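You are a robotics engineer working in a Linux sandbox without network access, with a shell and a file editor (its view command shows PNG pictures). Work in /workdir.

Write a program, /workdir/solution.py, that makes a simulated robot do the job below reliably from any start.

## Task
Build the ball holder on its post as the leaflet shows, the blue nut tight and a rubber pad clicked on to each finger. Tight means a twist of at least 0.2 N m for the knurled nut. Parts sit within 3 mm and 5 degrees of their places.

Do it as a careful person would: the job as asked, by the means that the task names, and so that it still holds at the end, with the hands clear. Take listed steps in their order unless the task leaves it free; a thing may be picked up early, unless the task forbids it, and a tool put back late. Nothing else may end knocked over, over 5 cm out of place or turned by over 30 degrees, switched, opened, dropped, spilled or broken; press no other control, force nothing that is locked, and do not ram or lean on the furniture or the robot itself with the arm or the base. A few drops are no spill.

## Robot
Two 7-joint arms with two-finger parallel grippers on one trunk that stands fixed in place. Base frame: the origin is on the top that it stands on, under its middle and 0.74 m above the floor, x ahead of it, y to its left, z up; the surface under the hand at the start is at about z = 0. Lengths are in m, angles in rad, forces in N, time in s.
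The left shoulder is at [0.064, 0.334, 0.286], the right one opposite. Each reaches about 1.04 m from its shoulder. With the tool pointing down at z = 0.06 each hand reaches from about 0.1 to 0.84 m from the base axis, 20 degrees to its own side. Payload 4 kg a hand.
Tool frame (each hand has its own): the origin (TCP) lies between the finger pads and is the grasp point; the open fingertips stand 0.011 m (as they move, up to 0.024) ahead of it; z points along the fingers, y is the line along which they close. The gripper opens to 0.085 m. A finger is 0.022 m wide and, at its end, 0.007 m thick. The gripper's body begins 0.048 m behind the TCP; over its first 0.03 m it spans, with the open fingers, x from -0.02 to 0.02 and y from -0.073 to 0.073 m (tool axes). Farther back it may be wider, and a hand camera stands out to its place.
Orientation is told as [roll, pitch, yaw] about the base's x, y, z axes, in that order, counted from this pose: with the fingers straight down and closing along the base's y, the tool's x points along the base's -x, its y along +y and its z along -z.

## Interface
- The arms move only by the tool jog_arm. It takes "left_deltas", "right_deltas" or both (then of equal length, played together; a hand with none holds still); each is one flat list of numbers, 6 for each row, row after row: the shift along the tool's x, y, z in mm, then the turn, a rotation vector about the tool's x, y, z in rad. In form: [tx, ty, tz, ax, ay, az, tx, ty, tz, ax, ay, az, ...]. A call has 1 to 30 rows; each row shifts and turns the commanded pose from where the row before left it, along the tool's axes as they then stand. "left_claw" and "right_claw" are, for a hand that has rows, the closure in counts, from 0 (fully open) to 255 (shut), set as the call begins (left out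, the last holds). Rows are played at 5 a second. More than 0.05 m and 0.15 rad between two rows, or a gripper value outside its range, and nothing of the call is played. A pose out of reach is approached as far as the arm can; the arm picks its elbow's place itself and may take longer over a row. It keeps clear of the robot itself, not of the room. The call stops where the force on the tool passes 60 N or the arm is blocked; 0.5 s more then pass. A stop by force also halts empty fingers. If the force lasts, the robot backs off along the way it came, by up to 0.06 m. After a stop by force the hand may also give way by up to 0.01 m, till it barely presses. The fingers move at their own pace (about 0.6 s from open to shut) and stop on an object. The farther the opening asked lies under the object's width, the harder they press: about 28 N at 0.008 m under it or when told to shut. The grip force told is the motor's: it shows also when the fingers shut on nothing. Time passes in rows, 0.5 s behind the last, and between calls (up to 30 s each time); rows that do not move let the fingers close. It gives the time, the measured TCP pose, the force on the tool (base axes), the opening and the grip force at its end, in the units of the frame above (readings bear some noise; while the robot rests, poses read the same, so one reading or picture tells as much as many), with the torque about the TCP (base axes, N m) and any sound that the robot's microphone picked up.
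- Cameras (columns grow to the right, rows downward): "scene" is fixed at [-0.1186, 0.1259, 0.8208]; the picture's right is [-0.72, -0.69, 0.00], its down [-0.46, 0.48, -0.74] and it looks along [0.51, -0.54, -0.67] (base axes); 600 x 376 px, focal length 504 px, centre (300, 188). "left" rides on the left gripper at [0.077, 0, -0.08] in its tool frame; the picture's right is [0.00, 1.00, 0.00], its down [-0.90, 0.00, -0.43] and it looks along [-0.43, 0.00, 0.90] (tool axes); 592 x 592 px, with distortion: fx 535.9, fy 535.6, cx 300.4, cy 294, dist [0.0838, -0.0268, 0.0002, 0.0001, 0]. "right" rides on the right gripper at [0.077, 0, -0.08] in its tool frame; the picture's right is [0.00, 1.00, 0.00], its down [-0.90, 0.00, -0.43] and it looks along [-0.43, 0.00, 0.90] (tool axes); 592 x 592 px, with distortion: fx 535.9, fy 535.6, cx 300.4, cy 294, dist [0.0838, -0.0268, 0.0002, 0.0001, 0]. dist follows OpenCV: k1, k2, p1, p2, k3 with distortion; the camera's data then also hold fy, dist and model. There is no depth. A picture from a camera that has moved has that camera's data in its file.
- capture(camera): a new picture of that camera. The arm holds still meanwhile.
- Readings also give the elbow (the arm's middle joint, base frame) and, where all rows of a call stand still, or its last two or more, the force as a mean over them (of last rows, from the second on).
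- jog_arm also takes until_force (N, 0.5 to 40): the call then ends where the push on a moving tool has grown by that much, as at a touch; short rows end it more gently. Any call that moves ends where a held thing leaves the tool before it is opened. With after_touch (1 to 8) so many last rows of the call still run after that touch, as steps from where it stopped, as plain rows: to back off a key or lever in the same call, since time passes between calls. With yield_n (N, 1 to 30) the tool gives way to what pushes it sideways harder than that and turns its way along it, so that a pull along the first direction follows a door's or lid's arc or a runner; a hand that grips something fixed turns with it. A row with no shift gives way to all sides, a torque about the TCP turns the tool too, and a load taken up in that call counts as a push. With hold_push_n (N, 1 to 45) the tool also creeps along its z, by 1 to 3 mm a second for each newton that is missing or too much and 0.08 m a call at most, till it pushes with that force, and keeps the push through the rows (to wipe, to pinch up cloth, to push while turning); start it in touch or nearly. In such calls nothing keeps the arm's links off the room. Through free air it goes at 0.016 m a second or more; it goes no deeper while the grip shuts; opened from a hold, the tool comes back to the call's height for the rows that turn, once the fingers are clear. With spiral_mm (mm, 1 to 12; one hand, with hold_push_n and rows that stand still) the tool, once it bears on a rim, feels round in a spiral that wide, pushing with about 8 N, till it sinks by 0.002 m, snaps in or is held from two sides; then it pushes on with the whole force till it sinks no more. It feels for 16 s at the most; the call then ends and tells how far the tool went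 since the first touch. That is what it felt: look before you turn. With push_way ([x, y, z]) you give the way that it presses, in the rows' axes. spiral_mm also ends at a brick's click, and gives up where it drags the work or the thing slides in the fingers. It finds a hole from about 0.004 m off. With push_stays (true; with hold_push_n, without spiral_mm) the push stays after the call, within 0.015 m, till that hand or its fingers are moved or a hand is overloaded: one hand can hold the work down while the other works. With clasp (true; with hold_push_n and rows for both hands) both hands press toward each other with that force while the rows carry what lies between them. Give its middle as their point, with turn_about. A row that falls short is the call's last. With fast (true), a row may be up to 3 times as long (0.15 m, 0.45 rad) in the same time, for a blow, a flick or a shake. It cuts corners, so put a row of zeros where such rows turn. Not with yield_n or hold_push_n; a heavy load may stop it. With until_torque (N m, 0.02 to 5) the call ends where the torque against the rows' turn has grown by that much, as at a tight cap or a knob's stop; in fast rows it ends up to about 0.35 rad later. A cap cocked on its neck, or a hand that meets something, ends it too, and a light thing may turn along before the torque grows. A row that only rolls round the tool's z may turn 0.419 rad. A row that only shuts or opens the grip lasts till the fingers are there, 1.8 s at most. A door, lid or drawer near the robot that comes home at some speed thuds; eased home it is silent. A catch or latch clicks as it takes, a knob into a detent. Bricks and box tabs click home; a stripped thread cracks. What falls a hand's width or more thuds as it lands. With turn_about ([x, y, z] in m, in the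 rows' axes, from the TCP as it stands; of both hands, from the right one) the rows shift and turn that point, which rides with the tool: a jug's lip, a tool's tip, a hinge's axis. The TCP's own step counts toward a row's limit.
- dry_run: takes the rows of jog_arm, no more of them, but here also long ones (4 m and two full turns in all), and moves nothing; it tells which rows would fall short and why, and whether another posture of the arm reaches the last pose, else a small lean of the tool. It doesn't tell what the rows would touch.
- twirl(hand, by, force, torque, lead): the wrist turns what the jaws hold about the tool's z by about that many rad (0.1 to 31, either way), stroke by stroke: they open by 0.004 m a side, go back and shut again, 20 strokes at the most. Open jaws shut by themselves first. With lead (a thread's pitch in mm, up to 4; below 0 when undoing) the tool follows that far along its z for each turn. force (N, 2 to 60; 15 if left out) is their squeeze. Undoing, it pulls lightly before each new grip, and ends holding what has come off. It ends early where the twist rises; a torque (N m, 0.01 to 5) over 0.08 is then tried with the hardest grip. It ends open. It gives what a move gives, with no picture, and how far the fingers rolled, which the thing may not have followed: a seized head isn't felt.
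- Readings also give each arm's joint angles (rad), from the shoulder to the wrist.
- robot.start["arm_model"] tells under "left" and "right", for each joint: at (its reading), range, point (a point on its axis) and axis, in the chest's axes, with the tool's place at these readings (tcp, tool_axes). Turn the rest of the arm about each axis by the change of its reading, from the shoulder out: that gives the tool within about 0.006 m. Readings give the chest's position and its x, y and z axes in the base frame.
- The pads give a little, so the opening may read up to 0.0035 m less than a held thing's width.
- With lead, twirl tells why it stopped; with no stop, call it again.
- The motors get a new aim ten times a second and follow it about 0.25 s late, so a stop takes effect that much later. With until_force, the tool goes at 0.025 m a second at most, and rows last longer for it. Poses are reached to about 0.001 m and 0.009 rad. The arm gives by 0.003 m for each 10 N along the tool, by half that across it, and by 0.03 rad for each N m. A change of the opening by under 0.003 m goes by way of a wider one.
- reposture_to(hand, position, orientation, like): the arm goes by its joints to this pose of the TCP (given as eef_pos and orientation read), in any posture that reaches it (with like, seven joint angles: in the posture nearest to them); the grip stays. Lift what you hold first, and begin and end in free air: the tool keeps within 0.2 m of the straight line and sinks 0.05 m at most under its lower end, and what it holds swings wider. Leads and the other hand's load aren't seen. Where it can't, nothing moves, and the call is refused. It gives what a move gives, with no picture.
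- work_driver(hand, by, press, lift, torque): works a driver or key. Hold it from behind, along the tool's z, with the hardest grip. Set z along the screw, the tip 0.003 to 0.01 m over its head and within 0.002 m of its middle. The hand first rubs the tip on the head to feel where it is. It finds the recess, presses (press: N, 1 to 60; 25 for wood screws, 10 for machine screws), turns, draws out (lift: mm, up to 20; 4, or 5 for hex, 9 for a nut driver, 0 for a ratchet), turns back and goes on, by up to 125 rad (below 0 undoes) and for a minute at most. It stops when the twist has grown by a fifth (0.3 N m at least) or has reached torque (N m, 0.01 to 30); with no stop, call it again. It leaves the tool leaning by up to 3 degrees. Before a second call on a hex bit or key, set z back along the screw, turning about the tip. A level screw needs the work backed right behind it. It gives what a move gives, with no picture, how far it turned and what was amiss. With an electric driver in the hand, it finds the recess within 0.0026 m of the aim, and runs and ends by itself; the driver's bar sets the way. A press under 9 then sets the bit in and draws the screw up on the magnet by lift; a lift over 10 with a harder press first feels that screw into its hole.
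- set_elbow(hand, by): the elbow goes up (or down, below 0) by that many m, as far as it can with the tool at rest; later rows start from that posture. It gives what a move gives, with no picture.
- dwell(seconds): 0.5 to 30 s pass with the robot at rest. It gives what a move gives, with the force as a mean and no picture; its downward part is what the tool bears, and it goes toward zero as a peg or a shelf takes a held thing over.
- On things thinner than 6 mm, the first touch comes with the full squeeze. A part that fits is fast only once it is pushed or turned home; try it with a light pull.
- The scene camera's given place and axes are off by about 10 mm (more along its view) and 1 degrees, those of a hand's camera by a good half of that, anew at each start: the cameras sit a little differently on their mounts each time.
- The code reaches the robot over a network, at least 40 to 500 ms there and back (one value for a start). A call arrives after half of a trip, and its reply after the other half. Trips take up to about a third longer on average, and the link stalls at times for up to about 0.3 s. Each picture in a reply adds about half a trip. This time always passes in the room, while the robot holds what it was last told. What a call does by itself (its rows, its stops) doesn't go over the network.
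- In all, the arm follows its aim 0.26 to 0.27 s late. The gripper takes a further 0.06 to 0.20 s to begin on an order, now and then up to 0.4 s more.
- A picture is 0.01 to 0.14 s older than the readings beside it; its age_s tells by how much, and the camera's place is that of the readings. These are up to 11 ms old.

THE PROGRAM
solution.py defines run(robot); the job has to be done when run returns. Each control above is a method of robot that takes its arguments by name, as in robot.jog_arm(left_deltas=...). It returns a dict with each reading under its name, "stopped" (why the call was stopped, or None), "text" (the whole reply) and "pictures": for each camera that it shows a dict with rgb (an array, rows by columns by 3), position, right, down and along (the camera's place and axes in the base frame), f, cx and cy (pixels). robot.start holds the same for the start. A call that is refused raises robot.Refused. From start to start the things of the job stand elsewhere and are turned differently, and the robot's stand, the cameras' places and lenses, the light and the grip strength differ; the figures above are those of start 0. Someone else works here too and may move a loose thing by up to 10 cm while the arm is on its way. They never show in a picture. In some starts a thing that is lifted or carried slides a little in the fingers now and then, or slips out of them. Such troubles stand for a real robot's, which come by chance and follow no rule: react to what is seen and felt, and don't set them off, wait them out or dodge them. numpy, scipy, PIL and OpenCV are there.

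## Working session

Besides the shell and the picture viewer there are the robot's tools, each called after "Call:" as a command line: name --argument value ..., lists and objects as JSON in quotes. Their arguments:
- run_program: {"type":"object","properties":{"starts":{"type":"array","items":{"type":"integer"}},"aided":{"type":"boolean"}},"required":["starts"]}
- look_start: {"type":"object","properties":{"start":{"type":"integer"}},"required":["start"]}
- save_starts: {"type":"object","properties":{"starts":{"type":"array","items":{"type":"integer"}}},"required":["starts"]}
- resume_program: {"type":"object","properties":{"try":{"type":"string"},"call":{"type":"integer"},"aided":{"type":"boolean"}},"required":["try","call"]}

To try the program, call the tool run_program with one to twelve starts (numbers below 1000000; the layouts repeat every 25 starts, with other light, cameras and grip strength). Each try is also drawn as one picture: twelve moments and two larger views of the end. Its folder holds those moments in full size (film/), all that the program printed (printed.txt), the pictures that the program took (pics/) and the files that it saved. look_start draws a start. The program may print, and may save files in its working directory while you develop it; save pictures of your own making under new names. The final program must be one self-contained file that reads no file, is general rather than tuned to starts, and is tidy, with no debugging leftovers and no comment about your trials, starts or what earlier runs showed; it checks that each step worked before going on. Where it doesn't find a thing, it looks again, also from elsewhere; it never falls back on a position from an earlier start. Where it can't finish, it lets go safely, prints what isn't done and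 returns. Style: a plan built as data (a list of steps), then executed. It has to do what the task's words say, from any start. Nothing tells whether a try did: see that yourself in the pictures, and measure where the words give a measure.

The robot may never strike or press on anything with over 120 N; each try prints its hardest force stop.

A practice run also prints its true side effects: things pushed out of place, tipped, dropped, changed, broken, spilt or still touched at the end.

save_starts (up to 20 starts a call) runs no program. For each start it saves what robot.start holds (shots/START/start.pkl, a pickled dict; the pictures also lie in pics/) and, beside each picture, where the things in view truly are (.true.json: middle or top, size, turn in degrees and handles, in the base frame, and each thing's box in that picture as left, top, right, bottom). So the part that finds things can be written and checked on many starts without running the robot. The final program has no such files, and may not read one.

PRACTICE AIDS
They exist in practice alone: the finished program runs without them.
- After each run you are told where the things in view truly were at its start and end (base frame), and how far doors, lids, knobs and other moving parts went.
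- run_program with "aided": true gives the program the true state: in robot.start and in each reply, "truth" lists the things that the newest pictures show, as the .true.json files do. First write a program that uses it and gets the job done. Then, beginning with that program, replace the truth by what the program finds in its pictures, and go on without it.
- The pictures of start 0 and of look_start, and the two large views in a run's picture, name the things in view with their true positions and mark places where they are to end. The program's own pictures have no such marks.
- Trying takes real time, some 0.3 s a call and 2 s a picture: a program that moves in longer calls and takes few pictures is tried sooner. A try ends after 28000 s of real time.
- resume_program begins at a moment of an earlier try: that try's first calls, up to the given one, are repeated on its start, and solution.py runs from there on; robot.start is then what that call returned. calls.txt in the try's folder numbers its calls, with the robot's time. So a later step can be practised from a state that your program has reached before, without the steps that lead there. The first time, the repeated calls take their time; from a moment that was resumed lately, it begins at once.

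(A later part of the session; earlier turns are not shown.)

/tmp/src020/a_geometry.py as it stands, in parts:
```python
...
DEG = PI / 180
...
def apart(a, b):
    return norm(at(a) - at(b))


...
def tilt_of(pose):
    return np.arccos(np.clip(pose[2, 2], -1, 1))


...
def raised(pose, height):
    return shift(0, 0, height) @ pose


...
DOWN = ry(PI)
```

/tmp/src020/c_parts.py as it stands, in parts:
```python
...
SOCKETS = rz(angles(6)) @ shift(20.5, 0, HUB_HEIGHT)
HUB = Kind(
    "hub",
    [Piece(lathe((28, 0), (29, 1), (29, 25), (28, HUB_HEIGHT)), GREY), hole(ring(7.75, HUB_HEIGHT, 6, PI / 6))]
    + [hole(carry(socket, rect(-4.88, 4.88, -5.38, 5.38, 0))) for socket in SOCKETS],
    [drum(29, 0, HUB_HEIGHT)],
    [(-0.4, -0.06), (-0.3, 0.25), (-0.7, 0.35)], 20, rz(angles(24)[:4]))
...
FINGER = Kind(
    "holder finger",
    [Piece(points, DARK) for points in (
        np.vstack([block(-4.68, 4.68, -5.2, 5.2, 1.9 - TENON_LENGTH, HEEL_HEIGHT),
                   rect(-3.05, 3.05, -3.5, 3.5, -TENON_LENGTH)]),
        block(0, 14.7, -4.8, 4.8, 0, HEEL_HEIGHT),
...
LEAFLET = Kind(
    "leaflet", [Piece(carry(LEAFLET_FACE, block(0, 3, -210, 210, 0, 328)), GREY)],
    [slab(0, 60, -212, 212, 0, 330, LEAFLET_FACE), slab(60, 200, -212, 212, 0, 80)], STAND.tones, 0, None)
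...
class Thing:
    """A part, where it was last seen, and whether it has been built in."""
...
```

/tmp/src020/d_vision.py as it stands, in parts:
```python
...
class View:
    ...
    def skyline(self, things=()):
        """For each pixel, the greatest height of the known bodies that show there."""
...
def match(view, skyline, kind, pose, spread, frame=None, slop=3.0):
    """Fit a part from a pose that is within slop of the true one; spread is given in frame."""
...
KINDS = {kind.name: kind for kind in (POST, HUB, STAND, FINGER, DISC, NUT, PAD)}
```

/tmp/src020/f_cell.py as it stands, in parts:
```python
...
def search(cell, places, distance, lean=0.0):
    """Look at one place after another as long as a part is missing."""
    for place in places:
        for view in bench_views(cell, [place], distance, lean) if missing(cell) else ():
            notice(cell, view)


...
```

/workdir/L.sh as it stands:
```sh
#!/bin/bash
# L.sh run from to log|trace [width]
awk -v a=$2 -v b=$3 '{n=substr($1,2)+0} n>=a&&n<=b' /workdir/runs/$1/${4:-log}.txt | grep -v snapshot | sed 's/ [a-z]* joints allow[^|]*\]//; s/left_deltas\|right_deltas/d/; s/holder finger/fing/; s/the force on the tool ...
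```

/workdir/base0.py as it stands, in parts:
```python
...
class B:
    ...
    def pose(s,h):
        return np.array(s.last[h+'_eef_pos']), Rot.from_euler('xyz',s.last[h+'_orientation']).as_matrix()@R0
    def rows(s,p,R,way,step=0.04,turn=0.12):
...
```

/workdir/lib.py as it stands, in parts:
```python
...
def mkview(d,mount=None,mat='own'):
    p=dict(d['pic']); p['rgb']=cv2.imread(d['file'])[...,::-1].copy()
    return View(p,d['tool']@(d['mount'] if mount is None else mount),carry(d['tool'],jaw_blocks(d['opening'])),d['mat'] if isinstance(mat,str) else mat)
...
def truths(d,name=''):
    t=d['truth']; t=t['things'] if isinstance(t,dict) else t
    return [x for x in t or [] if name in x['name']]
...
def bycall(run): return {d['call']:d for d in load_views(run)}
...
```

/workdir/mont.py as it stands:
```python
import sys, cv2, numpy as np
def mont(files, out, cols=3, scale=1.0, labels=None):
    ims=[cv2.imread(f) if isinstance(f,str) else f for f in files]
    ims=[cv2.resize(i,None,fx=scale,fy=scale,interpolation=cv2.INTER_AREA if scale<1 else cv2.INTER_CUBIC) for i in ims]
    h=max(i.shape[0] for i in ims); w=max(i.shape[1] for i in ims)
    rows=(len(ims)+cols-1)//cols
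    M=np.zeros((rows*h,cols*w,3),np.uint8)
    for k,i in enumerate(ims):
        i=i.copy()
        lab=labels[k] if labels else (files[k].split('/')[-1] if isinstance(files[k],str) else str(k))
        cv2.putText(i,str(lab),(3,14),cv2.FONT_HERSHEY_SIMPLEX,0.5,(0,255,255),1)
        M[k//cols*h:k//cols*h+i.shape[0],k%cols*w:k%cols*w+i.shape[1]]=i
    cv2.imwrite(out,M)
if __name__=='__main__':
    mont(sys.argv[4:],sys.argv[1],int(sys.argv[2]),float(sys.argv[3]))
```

```bash
cd /workdir; cat lib.py ed.py t12.py t11.py; cat fake.py | head -60
```

```text
import glob,pickle,json,time,sys,os
def log(*a): pass
def err(*a): pass
def snapshot(*a): pass
for _f in sorted(glob.glob('/workdir/src/[a-z]_*.py')): exec(compile(open(_f).read(),_f,'exec'))
from mont import mont
np.set_printoptions(precision=2,suppress=True,linewidth=170)
def bgr(v,g=0.7): return (255*(v.rgb[...,::-1]/255.)**g).astype(np.uint8)
def over(v,items,s=1,crop=None,im=None):
    im=bgr(v) if im is None else im; Q=[]
    for kind,pose in items:
        sa=inv(v.pose)@pose; p,n,_=outline(v,kind,sa); Q.append(v.pixels(carry(sa,p)))
    Q=np.vstack(Q) if Q else np.zeros((0,2)); o=np.zeros(2,int)
    if crop is not None and len(Q):
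        o=np.clip(Q.min(0)-crop,0,560).astype(int); e=np.clip(Q.max(0)+crop,30,600).astype(int); im=im[o[1]:e[1],o[0]:e[0]]
        if s>20: s=s/max(im.shape[:2])
    im=cv2.resize(im,None,fx=s,fy=s,interpolation=cv2.INTER_CUBIC)
    for q in Q:
        x,y=np.round((q-o+0.5)*s-0.5).astype(int)
        if 0<=x<im.shape[1] and 0<=y<im.shape[0]: im[y:y+1+(s>2),x:x+1+(s>2)]=(0,0,255)
    return im
def toolpose(r,h):
    T=shift(*(1000*np.array(r[h+'_eef_pos']))); T[:3,:3]=Rotation.from_euler('xyz',r[h+'_orientation']).as_matrix(); return T@DOWN
def load_views(run):
    out=[]
    with open(f'/workdir/runs/{run}/views.pkl','rb') as f:
        while True:
            try: out.append(pickle.load(f))
            except EOFError: break
    for side in('left','right'):
        fs=sorted((f for f in glob.glob(f'/workdir/runs/{run}/pics/*_{side}.png') if not os.path.basename(f).startswith('000_')),key=lambda f:int(os.path.basename(f).split('_')[0]))
        ds=[d for d in out if d['side']==side]
        for d,f in zip(ds,fs[-len(ds):] if len(fs)>len(ds) else fs): d['file']=f
    return out
def mkview(d,mount=None,mat='own'):
    p=dict(d['pic']); p['rgb']=cv2.imread(d['file'])[...,::-1].copy()
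    return View(p,d['tool']@(d['mount'] if mount is None else mount),carry(d['tool'],jaw_blocks(d['opening'])),d['mat'] if isinstance(mat,str) else mat)
def resid(v,kind,pose,sk=None,reach=2.5):
    sa=inv(v.pose)@pose; p,n,k=outline(v,kind,sa); q=v.pixels(carry(sa,p))
    sk=v.skyline() if sk is None else sk
    sh=v.holds(q,6)&(sample(sk,q[None])[0]<carry(pose,p)[:,2]+1.5); p,n,k,q=p[sh],n[sh],k[sh],q[sh]
    if not len(p): return p,q,n,k,np.zeros(0),np.zeros(0,bool)
    o,f=find_edges(v,q,n,np.array([kind.pieces[i].cue for i in k]),np.array([kind.pieces[i].role==HOLE for i in k]),reach)
    return p,q,n,k,o,f
def show(v,kind,pose,size=500,pad=12,sk=None,g=0.6):
    p,q,n,k,o,f=resid(v,kind,pose,sk)
    Q=v.project(carry(pose,points_of(kind))); a=np.clip(Q.min(0)-pad,0,560).astype(int); e=np.clip(Q.max(0)+pad,30,592).astype(int)
    im=bgr(v,g)[a[1]:e[1],a[0]:e[0]]; s=size/max(im.shape[:2]); im=cv2.resize(im,None,fx=s,fy=s,interpolation=cv2.INTER_CUBIC)
    P=lambda x: tuple(int(round(c)) for c in (x-a+0.5)*s-0.5)
    for qi,ni,oi,fi in zip(q,n,o,f):
        if fi: cv2.line(im,P(qi),P(qi+ni*oi*4),(0,255,0) if abs(oi)<1.2 else (0,0,255),1)
        else: cv2.circle(im,P(qi),1,(255,0,255),-1)
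    return im
def ov(d,s=1,g=0.55,extra=()):
    v=mkview(d); items=list(extra)
    items+=[(KINDS[n],p) for n,p,f in d['things'] if n in KINDS and n!='post' and v.holds(v.project(Thing(KINDS[n],p).middle[None]),-60).all()]
    return over(v,items,s,im=bgr(v,g))
def truths(d,name=''):
    t=d['truth']; t=t['things'] if isinstance(t,dict) else t
    return [x for x in t or [] if name in x['name']]
def ferr(d,pose):
    c=carry(pose,[[31.85,0,17.5]])[0]; T=min(truths(d,'holder finger'),key=lambda t:norm(np.array(t['centre'])*1000-c))
    return np.r_[c-np.array(T['centre'])*1000,wrapped(yaw_of(pose)-T['yaw']*DEG)/DEG,tilt_of(pose)/DEG-T['tilt']]
def heldview(d,size=480):
    v=mkview(d); k=KINDS[d['load']]
    return over(v,[(k,d['tool']@d['hold'])],size/592,im=bgr(v,0.55))
def bycall(run): return {d['call']:d for d in load_views(run)}
def load_state(path):
    g=globals(); src=open('/workdir/dev.py').read()
    exec('DEV={}\ndef restore'+src.split('def restore')[1].split('class Proxy')[0],g)
    return g['restore'](type('R',(),dict(start={},Refused=Exception))(),path)[0]
def set_things(cell,d): cell.things=[Thing(KINDS.get(k,LEAFLET),p,f) for k,p,f in d['things']]
def sub(f,a,b,n=1):
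    f='/workdir/'+f
    s=open(f).read(); assert s.count(a)==n,(f,a,s.count(a)); open(f,'w').write(s.replace(a,b))
def cut(f,a,b,new):
    f='/workdir/'+f
    s=open(f).read(); i=s.index(a); j=s.index(b,i) if b else len(s); open(f,'w').write(s[:i]+new+s[j:])
# kinematic dry run of the whole plan, without vision
from t11 import *
import lib
EV=[]
def look(self): return None
Hand.look=look
def notice(cell,view,span=0):
    for t in cell.things:
        t.seen_from=1
        if t.kind is FINGER and not t.is_fitted and 0.3<abs(t.pose[2,1])<0.7:
            side=shift(10, 0, BELLY_RADIUS) @ ry(84.5 * DEG) @ rz(np.copysign(94 * DEG, t.pose[2, 1])) @ inv(BELLY)
            d=(t.pose@BELLY)[:2,2]; t.pose=shift(*t.middle[:2],0)@rz(np.arctan2(d[1],d[0]))@side
lib.notice=notice; lib.measure_hold=lambda *a:None; lib.look_at_load=lambda h:V()
def jog(self,rows,opening=None,**g):
    r=self.cell.robot; r.r=dict(r.r); T=self.tool
    for row in rows: T=T@nudge(row)
    q=self.arm.solve(T,self.posture[2:3]); q=q[np.nan_to_num(effort(self.posture,q),nan=9).argmin()]
    assert slack(q)>0,q
    r.r[self.side+'_eef_pos']=at(T)/1000; r.r[self.side+'_orientation']=Rotation.from_matrix((T@DOWN)[:3,:3]).as_euler('xyz'); r.r[self.side+'_joint angles']=q
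    if opening is not None: r.r[self.side+'_width']=(opening or W[0])/1000
    r.t+=len(rows)*0.2+0.7
    return self.order('jog_arm')
Hand.jog=jog; W=[0]
_g=lib.grasp
def grasp(hand,thing,goal,grips):
    W[0]=grips.width; _g(hand,thing,goal,grips); EV.append('%s:%s%d/%d'%(hand.side[0],thing.kind.name[-3:],grips.width,tilt_of(goal@DOWN)/DEG))
lib.grasp=grasp
def insert(hand,probes,*a): hand.glide(tool_for(hand,probes[0])); EV.append('>%d '%(tilt_of(hand.tool@DOWN)/DEG)); hand.has_heard_snap=True; return probes[0]
def twirl(hand): hand.glide(backed(hand.tool,RETREAT)); EV.append('tw '); return True
lib.twirl=twirl
lib.insert=insert
lib.match=lambda view,sk,kind,pose,*a,**k: Match(pose,1,1)
class V:
    def skyline(s,*a): return None
Hand.look=lambda s:V()
if __name__=='__main__':
  for n in map(int,sys.argv[1:]):
    cell=world(n); t0=time.time(); EV.clear()
    try:
        for step in lib.PLAN[3:]: step.action(cell); EV.append('| ')
    except Setback as e:
        import traceback; print('FAIL',step.name,repr(e),[f.name for f in traceback.extract_tb(e.__traceback__)]); CELL=cell; TB=e.__traceback__
    print(n,'cpu %.0f sim %.0f'%(time.time()-t0,cell.robot.t),''.join(EV))
from lib import *
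from fake import Fake
import lib
lib.record=lambda *a:None
def world(n):
    cell=Cell(Fake(n)); cell.things=[Thing(KINDS.get(k,LEAFLET),p,f) for k,p,f in pickle.load(open(f'world{n}.pkl','rb'))]
    for hand in cell.hands[::-1]:
        side = cell.post.pose[1, 3] - 430 * hand.arm.sign
        side = min(side, -330) if hand.side == "right" else max(side, 330)
        x, y, yaw = grid([200, 280, 360], side + hand.arm.sign * np.array([-40, 0, 60, 250]), angles(8))
        hand.rest = cheapest([hand.ways_to(shift(x, y, 400) @ rz(yaw) @ DOWN, np.abs(y - side) / 40)]).posture
        hand.travel(hand.rest)
    cell.workers=[h for h in cell.hands if (slack(h.arm.solve(raised(cell.post.pose, 150) @ rz(angles(4)) @ DOWN)) > 0.15).any()]
    return cell
if __name__=='__main__':
  for n in (0,5,7,8,20,21):
    cell=world(n); hub=cell.loose(HUB)[0]; hub.pose=cell.post.pose@shift(0,0,34)@rz(PI/6); hub.is_fitted=True
    fs=cell.loose(FINGER); f=fs[0]
    for k,x in enumerate(fs[1:]): x.pose=hub.pose@SOCKETS[k]; x.is_fitted=True
    print('world',n,at(cell.post.pose))
    for side in (1,-1):
        T,roll,flip=grid(np.array([25,35,45,55])*DEG,np.array([0,12,22])*DEG,[0,PI])
        # roll toward the spindle's upper side
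        tools=BELLY@rz(side*(PI/2+roll))@ry(-PI/2-T)@shift(-4,0,5.5-tip_reach(20))@rz(PI-flip)
        el=np.arcsin(-tools[:,2,2])/DEG
        g=Grips(tools,None,20.6,5,None)
        def best(pose,rise):
            out=''
            for h in cell.workers:
                TT=pose@tools
                ws=list(h.ways([raised(TT,rise),TT,backed(TT,40)],np.zeros(len(TT)),gripper_balls(g),[f]))
                out+='%s%2d '%(h.side[0],len({w.number for w in ws}))
            return out
        row=[]
        for k in range(6):
            for j,x in enumerate(fs[1:]): x.pose=hub.pose@SOCKETS[(k+1+j)%6]
            row.append(best(hub.pose@SOCKETS[k],50))
        print(' side',side,'sockets',' | '.join(row))
        print('         stands ',' | '.join(best(s.pose@STAND_HOLES[1]@rz(a),55) for s in cell.loose(STAND) for a in (0,PI)))
  print(el.round())
from lib import *
def record(*a): pass
class Fake:
    """kinematic stand-in without pictures"""
    class Refused(Exception): pass
    def __init__(s,n):
        s.start=pickle.load(open(f'shots/{n}/start.pkl','rb')); s.r=dict(s.start,text=''); s.t=0; s.n=0
    def capture(s,camera): return s.start
    def reposture_to(s,hand,position,orientation,like):
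        s.t+=0.6+np.abs(np.array(like)-s.r[hand+'_joint angles']).max()/0.33; s.n+=1
        s.r=dict(s.r); s.r.update({hand+'_eef_pos':position,hand+'_orientation':orientation,hand+'_joint angles':like,'stopped':None}); return s.r
    def jog_arm(s,**k): s.r['stopped']=None; return s.r
```

```bash
cd /workdir; cat > t35.py <<'E'
from lib import *
n=0; rows=[]
for run in ('0','2','21','4','5','6'):
    D=bycall('020_start'+run)
    for k,d in D.items():
        if d['load']!='holder finger': continue
        things=[Thing(KINDS.get(n,LEAFLET),p,f) for n,p,f in d['things']]
        hub=[t for t in things if t.kind is HUB and t.is_fitted]
        if not hub: continue
        hub=hub[0]; P=d['tool']@d['hold']
        if apart(P,hub.pose@SOCKETS).min()>60: continue
        tr=[x['centre'][2]*1000-47 for x in truths(d,'hub')]
        if tr and abs(tr[0])>1.5: continue
        load=min((t for t in things if t.kind is FINGER),key=lambda t:apart(t.pose,P))
        v=mkview(d); sk=v.skyline([t for t in things if t.kind is FINGER])
        ms=[match(v,sk,HUB,raised(hub.pose,h),(0.5,0.5,1,0.01,0.01,0.03),raised(hub.pose,h),2) for h in (-10,-5,0,5,10)]
        rows.append([apart(P,hub.pose@SOCKETS).min(),tilt_of(d['tool']@DOWN)/DEG,ms[2].seen]+[m.support for m in ms])
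R=np.array(rows); print(len(R))
for name,S in(('heel',R[R[:,1]<8]),('belly',R[R[:,1]>=8])):
    fp=np.maximum(S[:,6],S[:,7])-S[:,5]; d10=S[:,5]-S[:,3]; d5=S[:,5]-S[:,4]
    print(name,len(S),'seen',np.percentile(S[:,2],[0,10,50]),'seat',np.percentile(S[:,5],[0,10,50]),'false',np.percentile(fp,[50,90,100]),'d10',np.percentile(d10,[0,10,50]),'d5',np.percentile(d5,[0,10,50]))
E
time python t35.py
```

```text
106
heel 23 seen [0.06 0.07 0.18] seat [0.   0.04 0.42] false [0.01 0.34 0.51] d10 [-0.17 -0.01  0.17] d5 [-0.03 -0.01  0.03]
belly 83 seen [0.   0.06 0.22] seat [0.   0.25 0.59] false [-0.22  0.01  0.51] d10 [-0.24  0.14  0.45] d5 [-0.28  0.    0.34]
real	0m19.170s
user	0m16.054s
sys	0m0.419s
```

```bash
cd /workdir; cat > t35.py <<'E'
from lib import *
rows=[]; keys=[]
for run in ('0','2','21','4','5','6'):
    D=bycall('020_start'+run)
    for k,d in D.items():
        if d['load']!='holder finger': continue
        things=[Thing(KINDS.get(n,LEAFLET),p,f) for n,p,f in d['things']]
        hub=[t for t in things if t.kind is HUB and t.is_fitted]
        if not hub: continue
        hub=hub[0]; P=d['tool']@d['hold']
        if apart(P,hub.pose@SOCKETS).min()>60: continue
        tr=[x['centre'][2]*1000-47 for x in truths(d,'hub')]
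        if not tr or abs(tr[0])>1.5 or (run=='6' and k>380): continue
        load=min((t for t in things if t.kind is FINGER),key=lambda t:apart(t.pose,P))
        v=mkview(d); row=[apart(P,hub.pose@SOCKETS).min(),tilt_of(d['tool']@DOWN)/DEG]
        for sk in (v.skyline([load]), v.skyline([t for t in things if t.kind is FINGER])):
            ms=[match(v,sk,HUB,raised(hub.pose,h),(0.5,0.5,1,0.01,0.01,0.03),raised(hub.pose,h),2) for h in (-10,0,10)]
            row+=[ms[1].seen]+[m.support*m.seen for m in ms]
        rows.append(row); keys.append((run,k))
R=np.array(rows); print(len(R))
for r,k in zip(R,keys):
    if r[1]<8 or r[0]<10: print(k,r)
E
time python t35.py | head -70
```

```text
98
('0', 178) [ 1.95 85.42  0.77  0.03  0.3   0.14  0.77  0.03  0.3   0.14]
('0', 203) [ 1.24 69.96  0.25  0.12  0.24  0.07  0.12  0.07  0.11  0.07]
('0', 226) [ 3.89 86.15  0.76  0.03  0.15  0.2   0.38  0.02  0.11  0.11]
('0', 251) [ 1.26 69.61  0.81  0.16  0.38  0.22  0.32  0.08  0.18  0.13]
('0', 275) [ 0.89 65.21  0.79  0.15  0.41  0.19  0.22  0.07  0.12  0.16]
('0', 287) [43.96  1.61  0.24  0.08  0.09  0.1   0.12  0.03  0.05  0.07]
('0', 291) [49.81  0.42  0.25  0.07  0.13  0.05  0.2   0.05  0.09  0.03]
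('0', 297) [1.96 2.03 0.22 0.05 0.05 0.06 0.17 0.02 0.06 0.05]
('0', 341) [ 3.91 75.34  0.29  0.12  0.12  0.13  0.06  0.02  0.    0.12]
('2', 226) [ 5.07 81.79  0.47  0.02  0.18  0.07  0.47  0.02  0.18  0.07]
('2', 256) [ 1.71 75.62  0.82  0.04  0.41  0.22  0.61  0.04  0.33  0.27]
('2', 278) [ 0.71 62.92  0.79  0.1   0.48  0.18  0.46  0.07  0.34  0.13]
('2', 301) [ 1.19 64.26  0.8   0.08  0.39  0.22  0.26  0.05  0.15  0.18]
('2', 328) [ 4.93 65.98  0.28  0.08  0.09  0.11  0.09  0.02  0.05  0.11]
('2', 365) [43.74  2.01  0.22  0.06  0.08  0.1   0.08  0.    0.03  0.09]
('2', 414) [ 0.8  60.98  0.61  0.09  0.22  0.16  0.26  0.03  0.13  0.13]
('2', 455) [ 1.82 85.46  0.17  0.05  0.08  0.04  0.05  0.    0.02  0.03]
('21', 187) [ 2.42 68.33  0.18  0.07  0.15  0.06  0.18  0.07  0.15  0.06]
('21', 211) [ 1.14 70.13  0.77  0.12  0.46  0.21  0.56  0.1   0.37  0.19]
('21', 236) [ 1.07 66.04  0.81  0.09  0.54  0.17  0.61  0.07  0.5   0.15]
('21', 249) [42.73  1.61  0.22  0.07  0.06  0.1   0.07  0.    0.02  0.08]
('21', 253) [50.12  1.62  0.24  0.05  0.12  0.06  0.18  0.01  0.11  0.05]
('21', 316) [ 1.88 64.92  0.25  0.05  0.1   0.12  0.11  0.02  0.07  0.12]
('21', 329) [42.6   1.89  0.23  0.04  0.07  0.08  0.15  0.01  0.04  0.08]
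('21', 333) [50.54  0.4   0.23  0.04  0.12  0.04  0.22  0.04  0.11  0.04]
('21', 339) [1.54 0.11 0.25 0.05 0.08 0.1  0.12 0.02 0.   0.09]
('21', 386) [ 1.66 70.44  0.78  0.1   0.26  0.17  0.3   0.08  0.15  0.11]
('21', 406) [44.01  1.78  0.25  0.06  0.08  0.06  0.1   0.    0.05  0.05]
('21', 410) [49.78  0.16  0.21  0.06  0.1   0.07  0.15  0.04  0.06  0.06]
('21', 416) [1.83 1.6  0.23 0.05 0.04 0.09 0.11 0.02 0.03 0.09]
('21', 462) [ 4.52 62.66  0.19  0.06  0.07  0.02  0.07  0.03  0.04  0.02]
('21', 475) [44.04  1.78  1.    0.45  0.47  0.41  0.54  0.15  0.29  0.4 ]
('21', 479) [49.78  0.31  1.    0.25  0.4   0.4   0.54  0.1   0.25  0.4 ]
('21', 485) [0.71 0.37 0.85 0.21 0.31 0.39 0.38 0.07 0.15 0.38]
('21', 528) [ 1.1  70.01  0.81  0.17  0.37  0.21  0.31  0.09  0.24  0.12]
('4', 188) [ 1.34 89.82  0.06  0.    0.06  0.02  0.06  0.    0.06  0.02]
('4', 215) [ 2.38 76.97  0.21  0.07  0.11  0.08  0.19  0.06  0.09  0.07]
('4', 243) [ 5.06 78.24  0.75  0.    0.23  0.18  0.33  0.    0.12  0.15]
('4', 259) [44.68  1.78  1.    0.6   0.57  0.56  0.76  0.51  0.49  0.48]
('4', 263) [50.15  0.17  1.    0.48  0.52  0.52  0.76  0.46  0.45  0.44]
('4', 269) [0.55 0.49 0.85 0.14 0.39 0.24 0.62 0.27 0.36 0.23]
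('4', 293) [ 0.28 73.2   0.75  0.1   0.33  0.18  0.24  0.02  0.14  0.12]
('4', 337) [ 1.95 65.21  0.25  0.05  0.08  0.11  0.07  0.01  0.03  0.1 ]
('4', 381) [ 1.68 64.31  0.24  0.06  0.1   0.1   0.04  0.    0.    0.1 ]
('5', 202) [ 1.22 80.08  0.42  0.    0.26  0.07  0.42  0.    0.26  0.07]
('5', 226) [ 1.72 72.51  0.18  0.03  0.15  0.05  0.16  0.04  0.14  0.05]
('5', 251) [ 1.53 77.93  0.22  0.05  0.18  0.06  0.16  0.05  0.14  0.06]
('5', 273) [ 0.66 66.27  0.77  0.13  0.42  0.15  0.23  0.04  0.15  0.14]
('5', 360) [ 4.54 66.78  0.17  0.07  0.07  0.03  0.07  0.03  0.04  0.02]
('5', 392) [43.52  1.61  0.2   0.06  0.04  0.11  0.06  0.    0.    0.1 ]
('5', 396) [50.27  0.74  0.21  0.05  0.05  0.05  0.07  0.    0.    0.07]
('5', 402) [1.47 0.85 0.24 0.06 0.1  0.04 0.24 0.06 0.1  0.04]
('5', 430) [ 2.09 76.64  0.78  0.06  0.3   0.27  0.29  0.04  0.12  0.15]
('6', 258) [ 4.74 80.84  0.66  0.02  0.13  0.04  0.66  0.02  0.13  0.04]
('6', 283) [ 3.72 79.66  0.49  0.02  0.12  0.1   0.49  0.02  0.12  0.1 ]
('6', 310) [ 0.73 72.42  0.85  0.09  0.45  0.18  0.48  0.06  0.35  0.15]
('6', 343) [1.06 0.44 0.25 0.04 0.05 0.08 0.22 0.03 0.04 0.08]
real	0m15.989s
user	0m15.805s
sys	0m0.302s
```

```bash
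cd /workdir; for p in "0 284" "2 362" "21 246" "21 326" "21 403" "21 472" "4 256" "5 389" "6 329" "6 381"; do set -- $p; echo "== $p"; ./L.sh 020_start$1 $(($2-4)) $(($2+6)) trace 400 | grep jog_arm | sed -E "s/.*'d': \[([^]]*)\].*w([0-9.]+) F(\[[^]]*\]).*/\1 \2 \3/" | awk -F'[ ,]+' '{printf "%s/%s w%s z%s | ", $3,$7,$8,$11} END{print ""}'; done; grep -h -A4 "grasp hub" runs/020_start0/log.txt | head -3; ./L.sh 020_start0 100 130 trace 400 | grep jog_arm | sed -E "s/.*'d': \[([^]]*)\].*w([0-9.]+) F(\[[^]]*\]).*/\1 \2 \3/" | head -30
```

```text
== 0 284
0.0/1 w84.6 z0.13] | 30.1/3 w14.7 z0.4] | 48.53/3 w14.7 z-0.7] | 0.0/1 w10.3 z-0.04] | -7.61/2 w10.3 z-0.4] | -34.21/3 w10.3 z-0.5] | -20.0/2 w10.3 z-0.6] | 0.0/1 w10.3 z-0.29] | 
== 2 362
0.0/1 w85.2 z0.31] | 30.33/3 w14.6 z0.2] | 49.92/3 w14.6 z-0.8] | 0.0/1 w10.1 z0.05] | -8.2/2 w10.1 z-0.5] | -34.41/3 w10.1 z-0.3] | -29.98/8 w10.1 z-0.4] | 0.0/1 w10.1 z-0.15] | 
== 21 246
0.0/1 w85.3 z-0.04] | 29.93/3 w14.8 z-0.3] | 48.49/3 w14.8 z-1.0] | 0.81/2 w14.8 z-0.3] | 0.0/1 w10.2 z0.04] | -7.42/2 w10.2 z-0.8] | -35.5/3 w10.2 z-0.7] | 0.0/1 w10.2 z-0.19] | 
== 21 326
0.0/1 w85.5 z-0.1] | 29.92/3 w14.5 z0.4] | 50.44/4 w14.5 z1.2] | 0.36/2 w14.5 z0.2] | 0.0/1 w10.6 z0.42] | -7.04/2 w10.6 z-1.8] | -36.14/3 w10.6 z0.4] | 0.0/1 w10.6 z-0.2] | 
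== 21 403
0.0/1 w84.7 z-0.01] | 29.82/3 w14.8 z-0.1] | 50.11/4 w14.8 z-0.5] | -0.6/2 w14.8 z-1.0] | 0.0/1 w10.6 z0.25] | -8.32/2 w10.6 z0.0] | -33.63/3 w10.6 z-0.2] | 0.0/1 w10.6 z-0.4] | 
== 21 472
0.0/1 w85.4 z0.12] | 29.91/3 w14.8 z-0.1] | 51.25/4 w14.8 z3.1] | -1.05/2 w14.8 z-0.8] | 0.0/1 w10.3 z0.19] | -8.82/2 w10.3 z-0.6] | -35.03/3 w10.3 z-0.1] | 0.0/1 w10.3 z-0.34] | 
== 4 256
0.0/1 w85.2 z0.09] | 29.64/3 w14.7 z-0.4] | 50.6/4 w14.7 z-0.3] | -0.36/2 w14.7 z0.1] | 0.0/1 w10.9 z0.6] | -8.61/2 w10.9 z0.3] | -34.52/3 w10.9 z-0.3] | 0.0/1 w10.9 z-0.26] | 
== 5 389
0.0/1 w85.2 z0.01] | 30.13/3 w14.9 z0.2] | 50.21/4 w14.9 z-0.1] | -0.24/2 w14.9 z0.8] | 0.0/1 w10.4 z0.03] | -8.03/2 w10.4 z-0.3] | -34.82/3 w10.4 z0.2] | 0.0/1 w10.4 z-0.5] | 
== 6 329
0.0/1 w85.3 z0.02] | 29.72/3 w14.1 z-0.7] | 50.02/4 w14.1 z-0.2] | 0.22/2 w14.1 z-0.9] | 0.0/1 w10.2 z0.22] | -7.9/2 w10.2 z-0.7] | -35.3/3 w10.2 z-0.9] | -20.0/2 w10.2 z-0.6] | 
== 6 381
0.0/1 w85.3 z-0.24] | 29.73/3 w14.1 z-0.7] | 49.71/3 w14.1 z-0.5] | -0.49/2 w14.1 z0.6] | 0.0/1 w10.2 z0.29] | -7.52/2 w10.2 z-0.4] | -35.42/3 w10.2 z-1.4] | 0.0/1 w10.2 z-0.21] | 
[121 238] grasp hub 58.00 [0.1 0.2 0.5]
[124 241] hold hub (0.99, 0.99) 0.87 [-0.  0.  0. -0. -0.  0.] E[ -0.2  -0.5   0.1 -59.7   0.5]
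[125 244] carry 71 5.63 [-1.16  0.99 -0.7   1.79 -0.2   0.82  2.1 ]
0.76, 1.06, 30.3, 0.01, 0.0, -0.05, 3 33.3 [-0.4, 0.0, 0.3]
0.36, 0.71, 49.0, 0.0, -0.01, 0.0, 3 33.3 [-0.8, 0.4, 0.0]
-0.6, 0.06, 0.45, 0.0, -0.0, 0.0, 2 33.3 [-0.4, 0.3, 0.0]
0.0, 0.0, 0.0, 0.0, 0.0, 0.0, 1 20.9 [-0.18, -0.01, 0.28]
2.04, -0.53, -7.64, 0.0, 0.01, 0.0, 2 20.9 [0.2, 0.4, -0.3]
-0.6, -0.69, -34.22, -0.0, 0.0, -0.0, 3 20.9 [-0.5, -0.2, 0.1]
0.0, 0.0, 0.0, 0.0, 0.0, 0.0, 1 20.9 [0.13, 0.08, 0.24]
-8.86, 0.15, 33.97, 0.0, -0.0, -0.0, 3 20.9 [0.4, -0.1, -0.8]
-6.46, -0.07, 24.77, -0.0, -0.0, 0.0, 26 20.9 [0.2, -0.1, 0.9]
0.0, 0.0, 0.0, 0.0, 0.0, 0.0, 1 34.1 [-0.01, 0.04, -0.18]
-0.0, -0.0, -40.0, -0.0, -0.0, 0.0, 8 34.1 [0.7, 0.3, 0.1]
-0.0, -0.0, -40.0, -0.0, -0.0, 0.0, 3 85.4 [0.0, 0.0, -0.1]
0.0, 0.0, 0.0, 0.0, 0.0, 0.0, 1 85.4 [0.14, 0.09, 0.12]
0.02, 0.26, 29.24, 0.01, -0.0, -0.0, 3 70.4 [0.0, 0.5, 0.1]
-0.88, 0.22, 51.14, -0.01, -0.0, -0.0, 4 70.4 [-0.2, 0.6, 0.2]
0.0, 0.0, 0.0, 0.0, 0.0, 0.0, 1 58.0 [0.12, 0.22, 0.24]
5.75, 0.25, -5.57, 0.0, 0.01, 0.0, 2 58.0 [-0.2, -0.9, -0.3]
0.15, -0.66, -34.9, 0.0, -0.0, 0.0, 3 58.0 [0.2, -0.3, -0.7]
0.0, 0.0, 0.0, 0.0, 0.0, 0.0, 1 58.0 [-0.04, -0.3, -0.49]
-24.46, 0.07, 24.48, -0.0, 0.0, 0.0, 3 58.0 [0.0, -0.8, -0.6]
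-17.33, -0.04, 17.59, -0.0, -0.0, -0.0, 25 58.0 [0.3, -0.3, 0.0]
0.0, 0.0, 0.0, 0.0, 0.0, 0.0, 1 71.7 [0.06, 0.16, 0.11]
```

```bash
cd /workdir; cat > t36.py <<'E'
import re,glob,numpy as np
np.set_printoptions(precision=2,suppress=True)
for f in sorted(glob.glob('runs/020_*/trace.txt')):
    D={}
    for l in open(f):
        m=re.search(r"'(left|right)_deltas': \[0.0, 0.0, 0.0, 0.0, 0.0, 0.0, 1\].*?-> \[(.*?)\] w([0-9.]+) F\[(.*?)\]",l)
        if m:
            w=float(m[3]); z=float(m[2].split()[2])
            if w>84: D.setdefault(m[1]+' open',[]).append(eval('['+m[4]+']'))
            elif 19<w<21.6 and z>135: D.setdefault(m[1]+' held',[]).append(eval('['+m[4]+']'))
    print(f[9:16],' | '.join('%s n%d %.2f±%.2f'%(k,len(v),np.median(v,0)[2],np.std(v,0)[2]) for k,v in sorted(D.items())))
E
python t36.py
```

```text
start0/ right held n10 -0.03±0.25 | right open n48 0.03±0.17
start1/ left held n5 -0.22±0.17 | left open n27 -0.01±0.22 | right held n7 -0.24±0.22 | right open n16 0.04±0.37
start2/ left held n3 -0.03±0.31 | left open n30 0.03±0.17 | right held n8 -0.26±0.15 | right open n21 -0.10±0.15
start21 left held n9 -0.16±0.17 | left open n37 0.02±0.16 | right held n4 -0.14±0.16 | right open n16 -0.01±0.14
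start3/ left held n4 -0.15±0.11 | left open n26 -0.04±0.17 | right held n7 -0.04±0.19 | right open n21 -0.01±0.16
start4/ left held n10 -0.15±0.17 | left open n48 0.01±0.17 | right held n2 -0.11±0.12 | right open n8 -0.04±0.24
start5/ left held n3 -0.29±0.21 | left open n20 -0.01±0.15 | right held n10 -0.18±0.16 | right open n29 -0.03±0.16
start6/ left held n4 0.15±1.87 | left open n36 -0.05±1.30 | right held n2 -0.35±0.04 | right open n18 0.02±0.20
```

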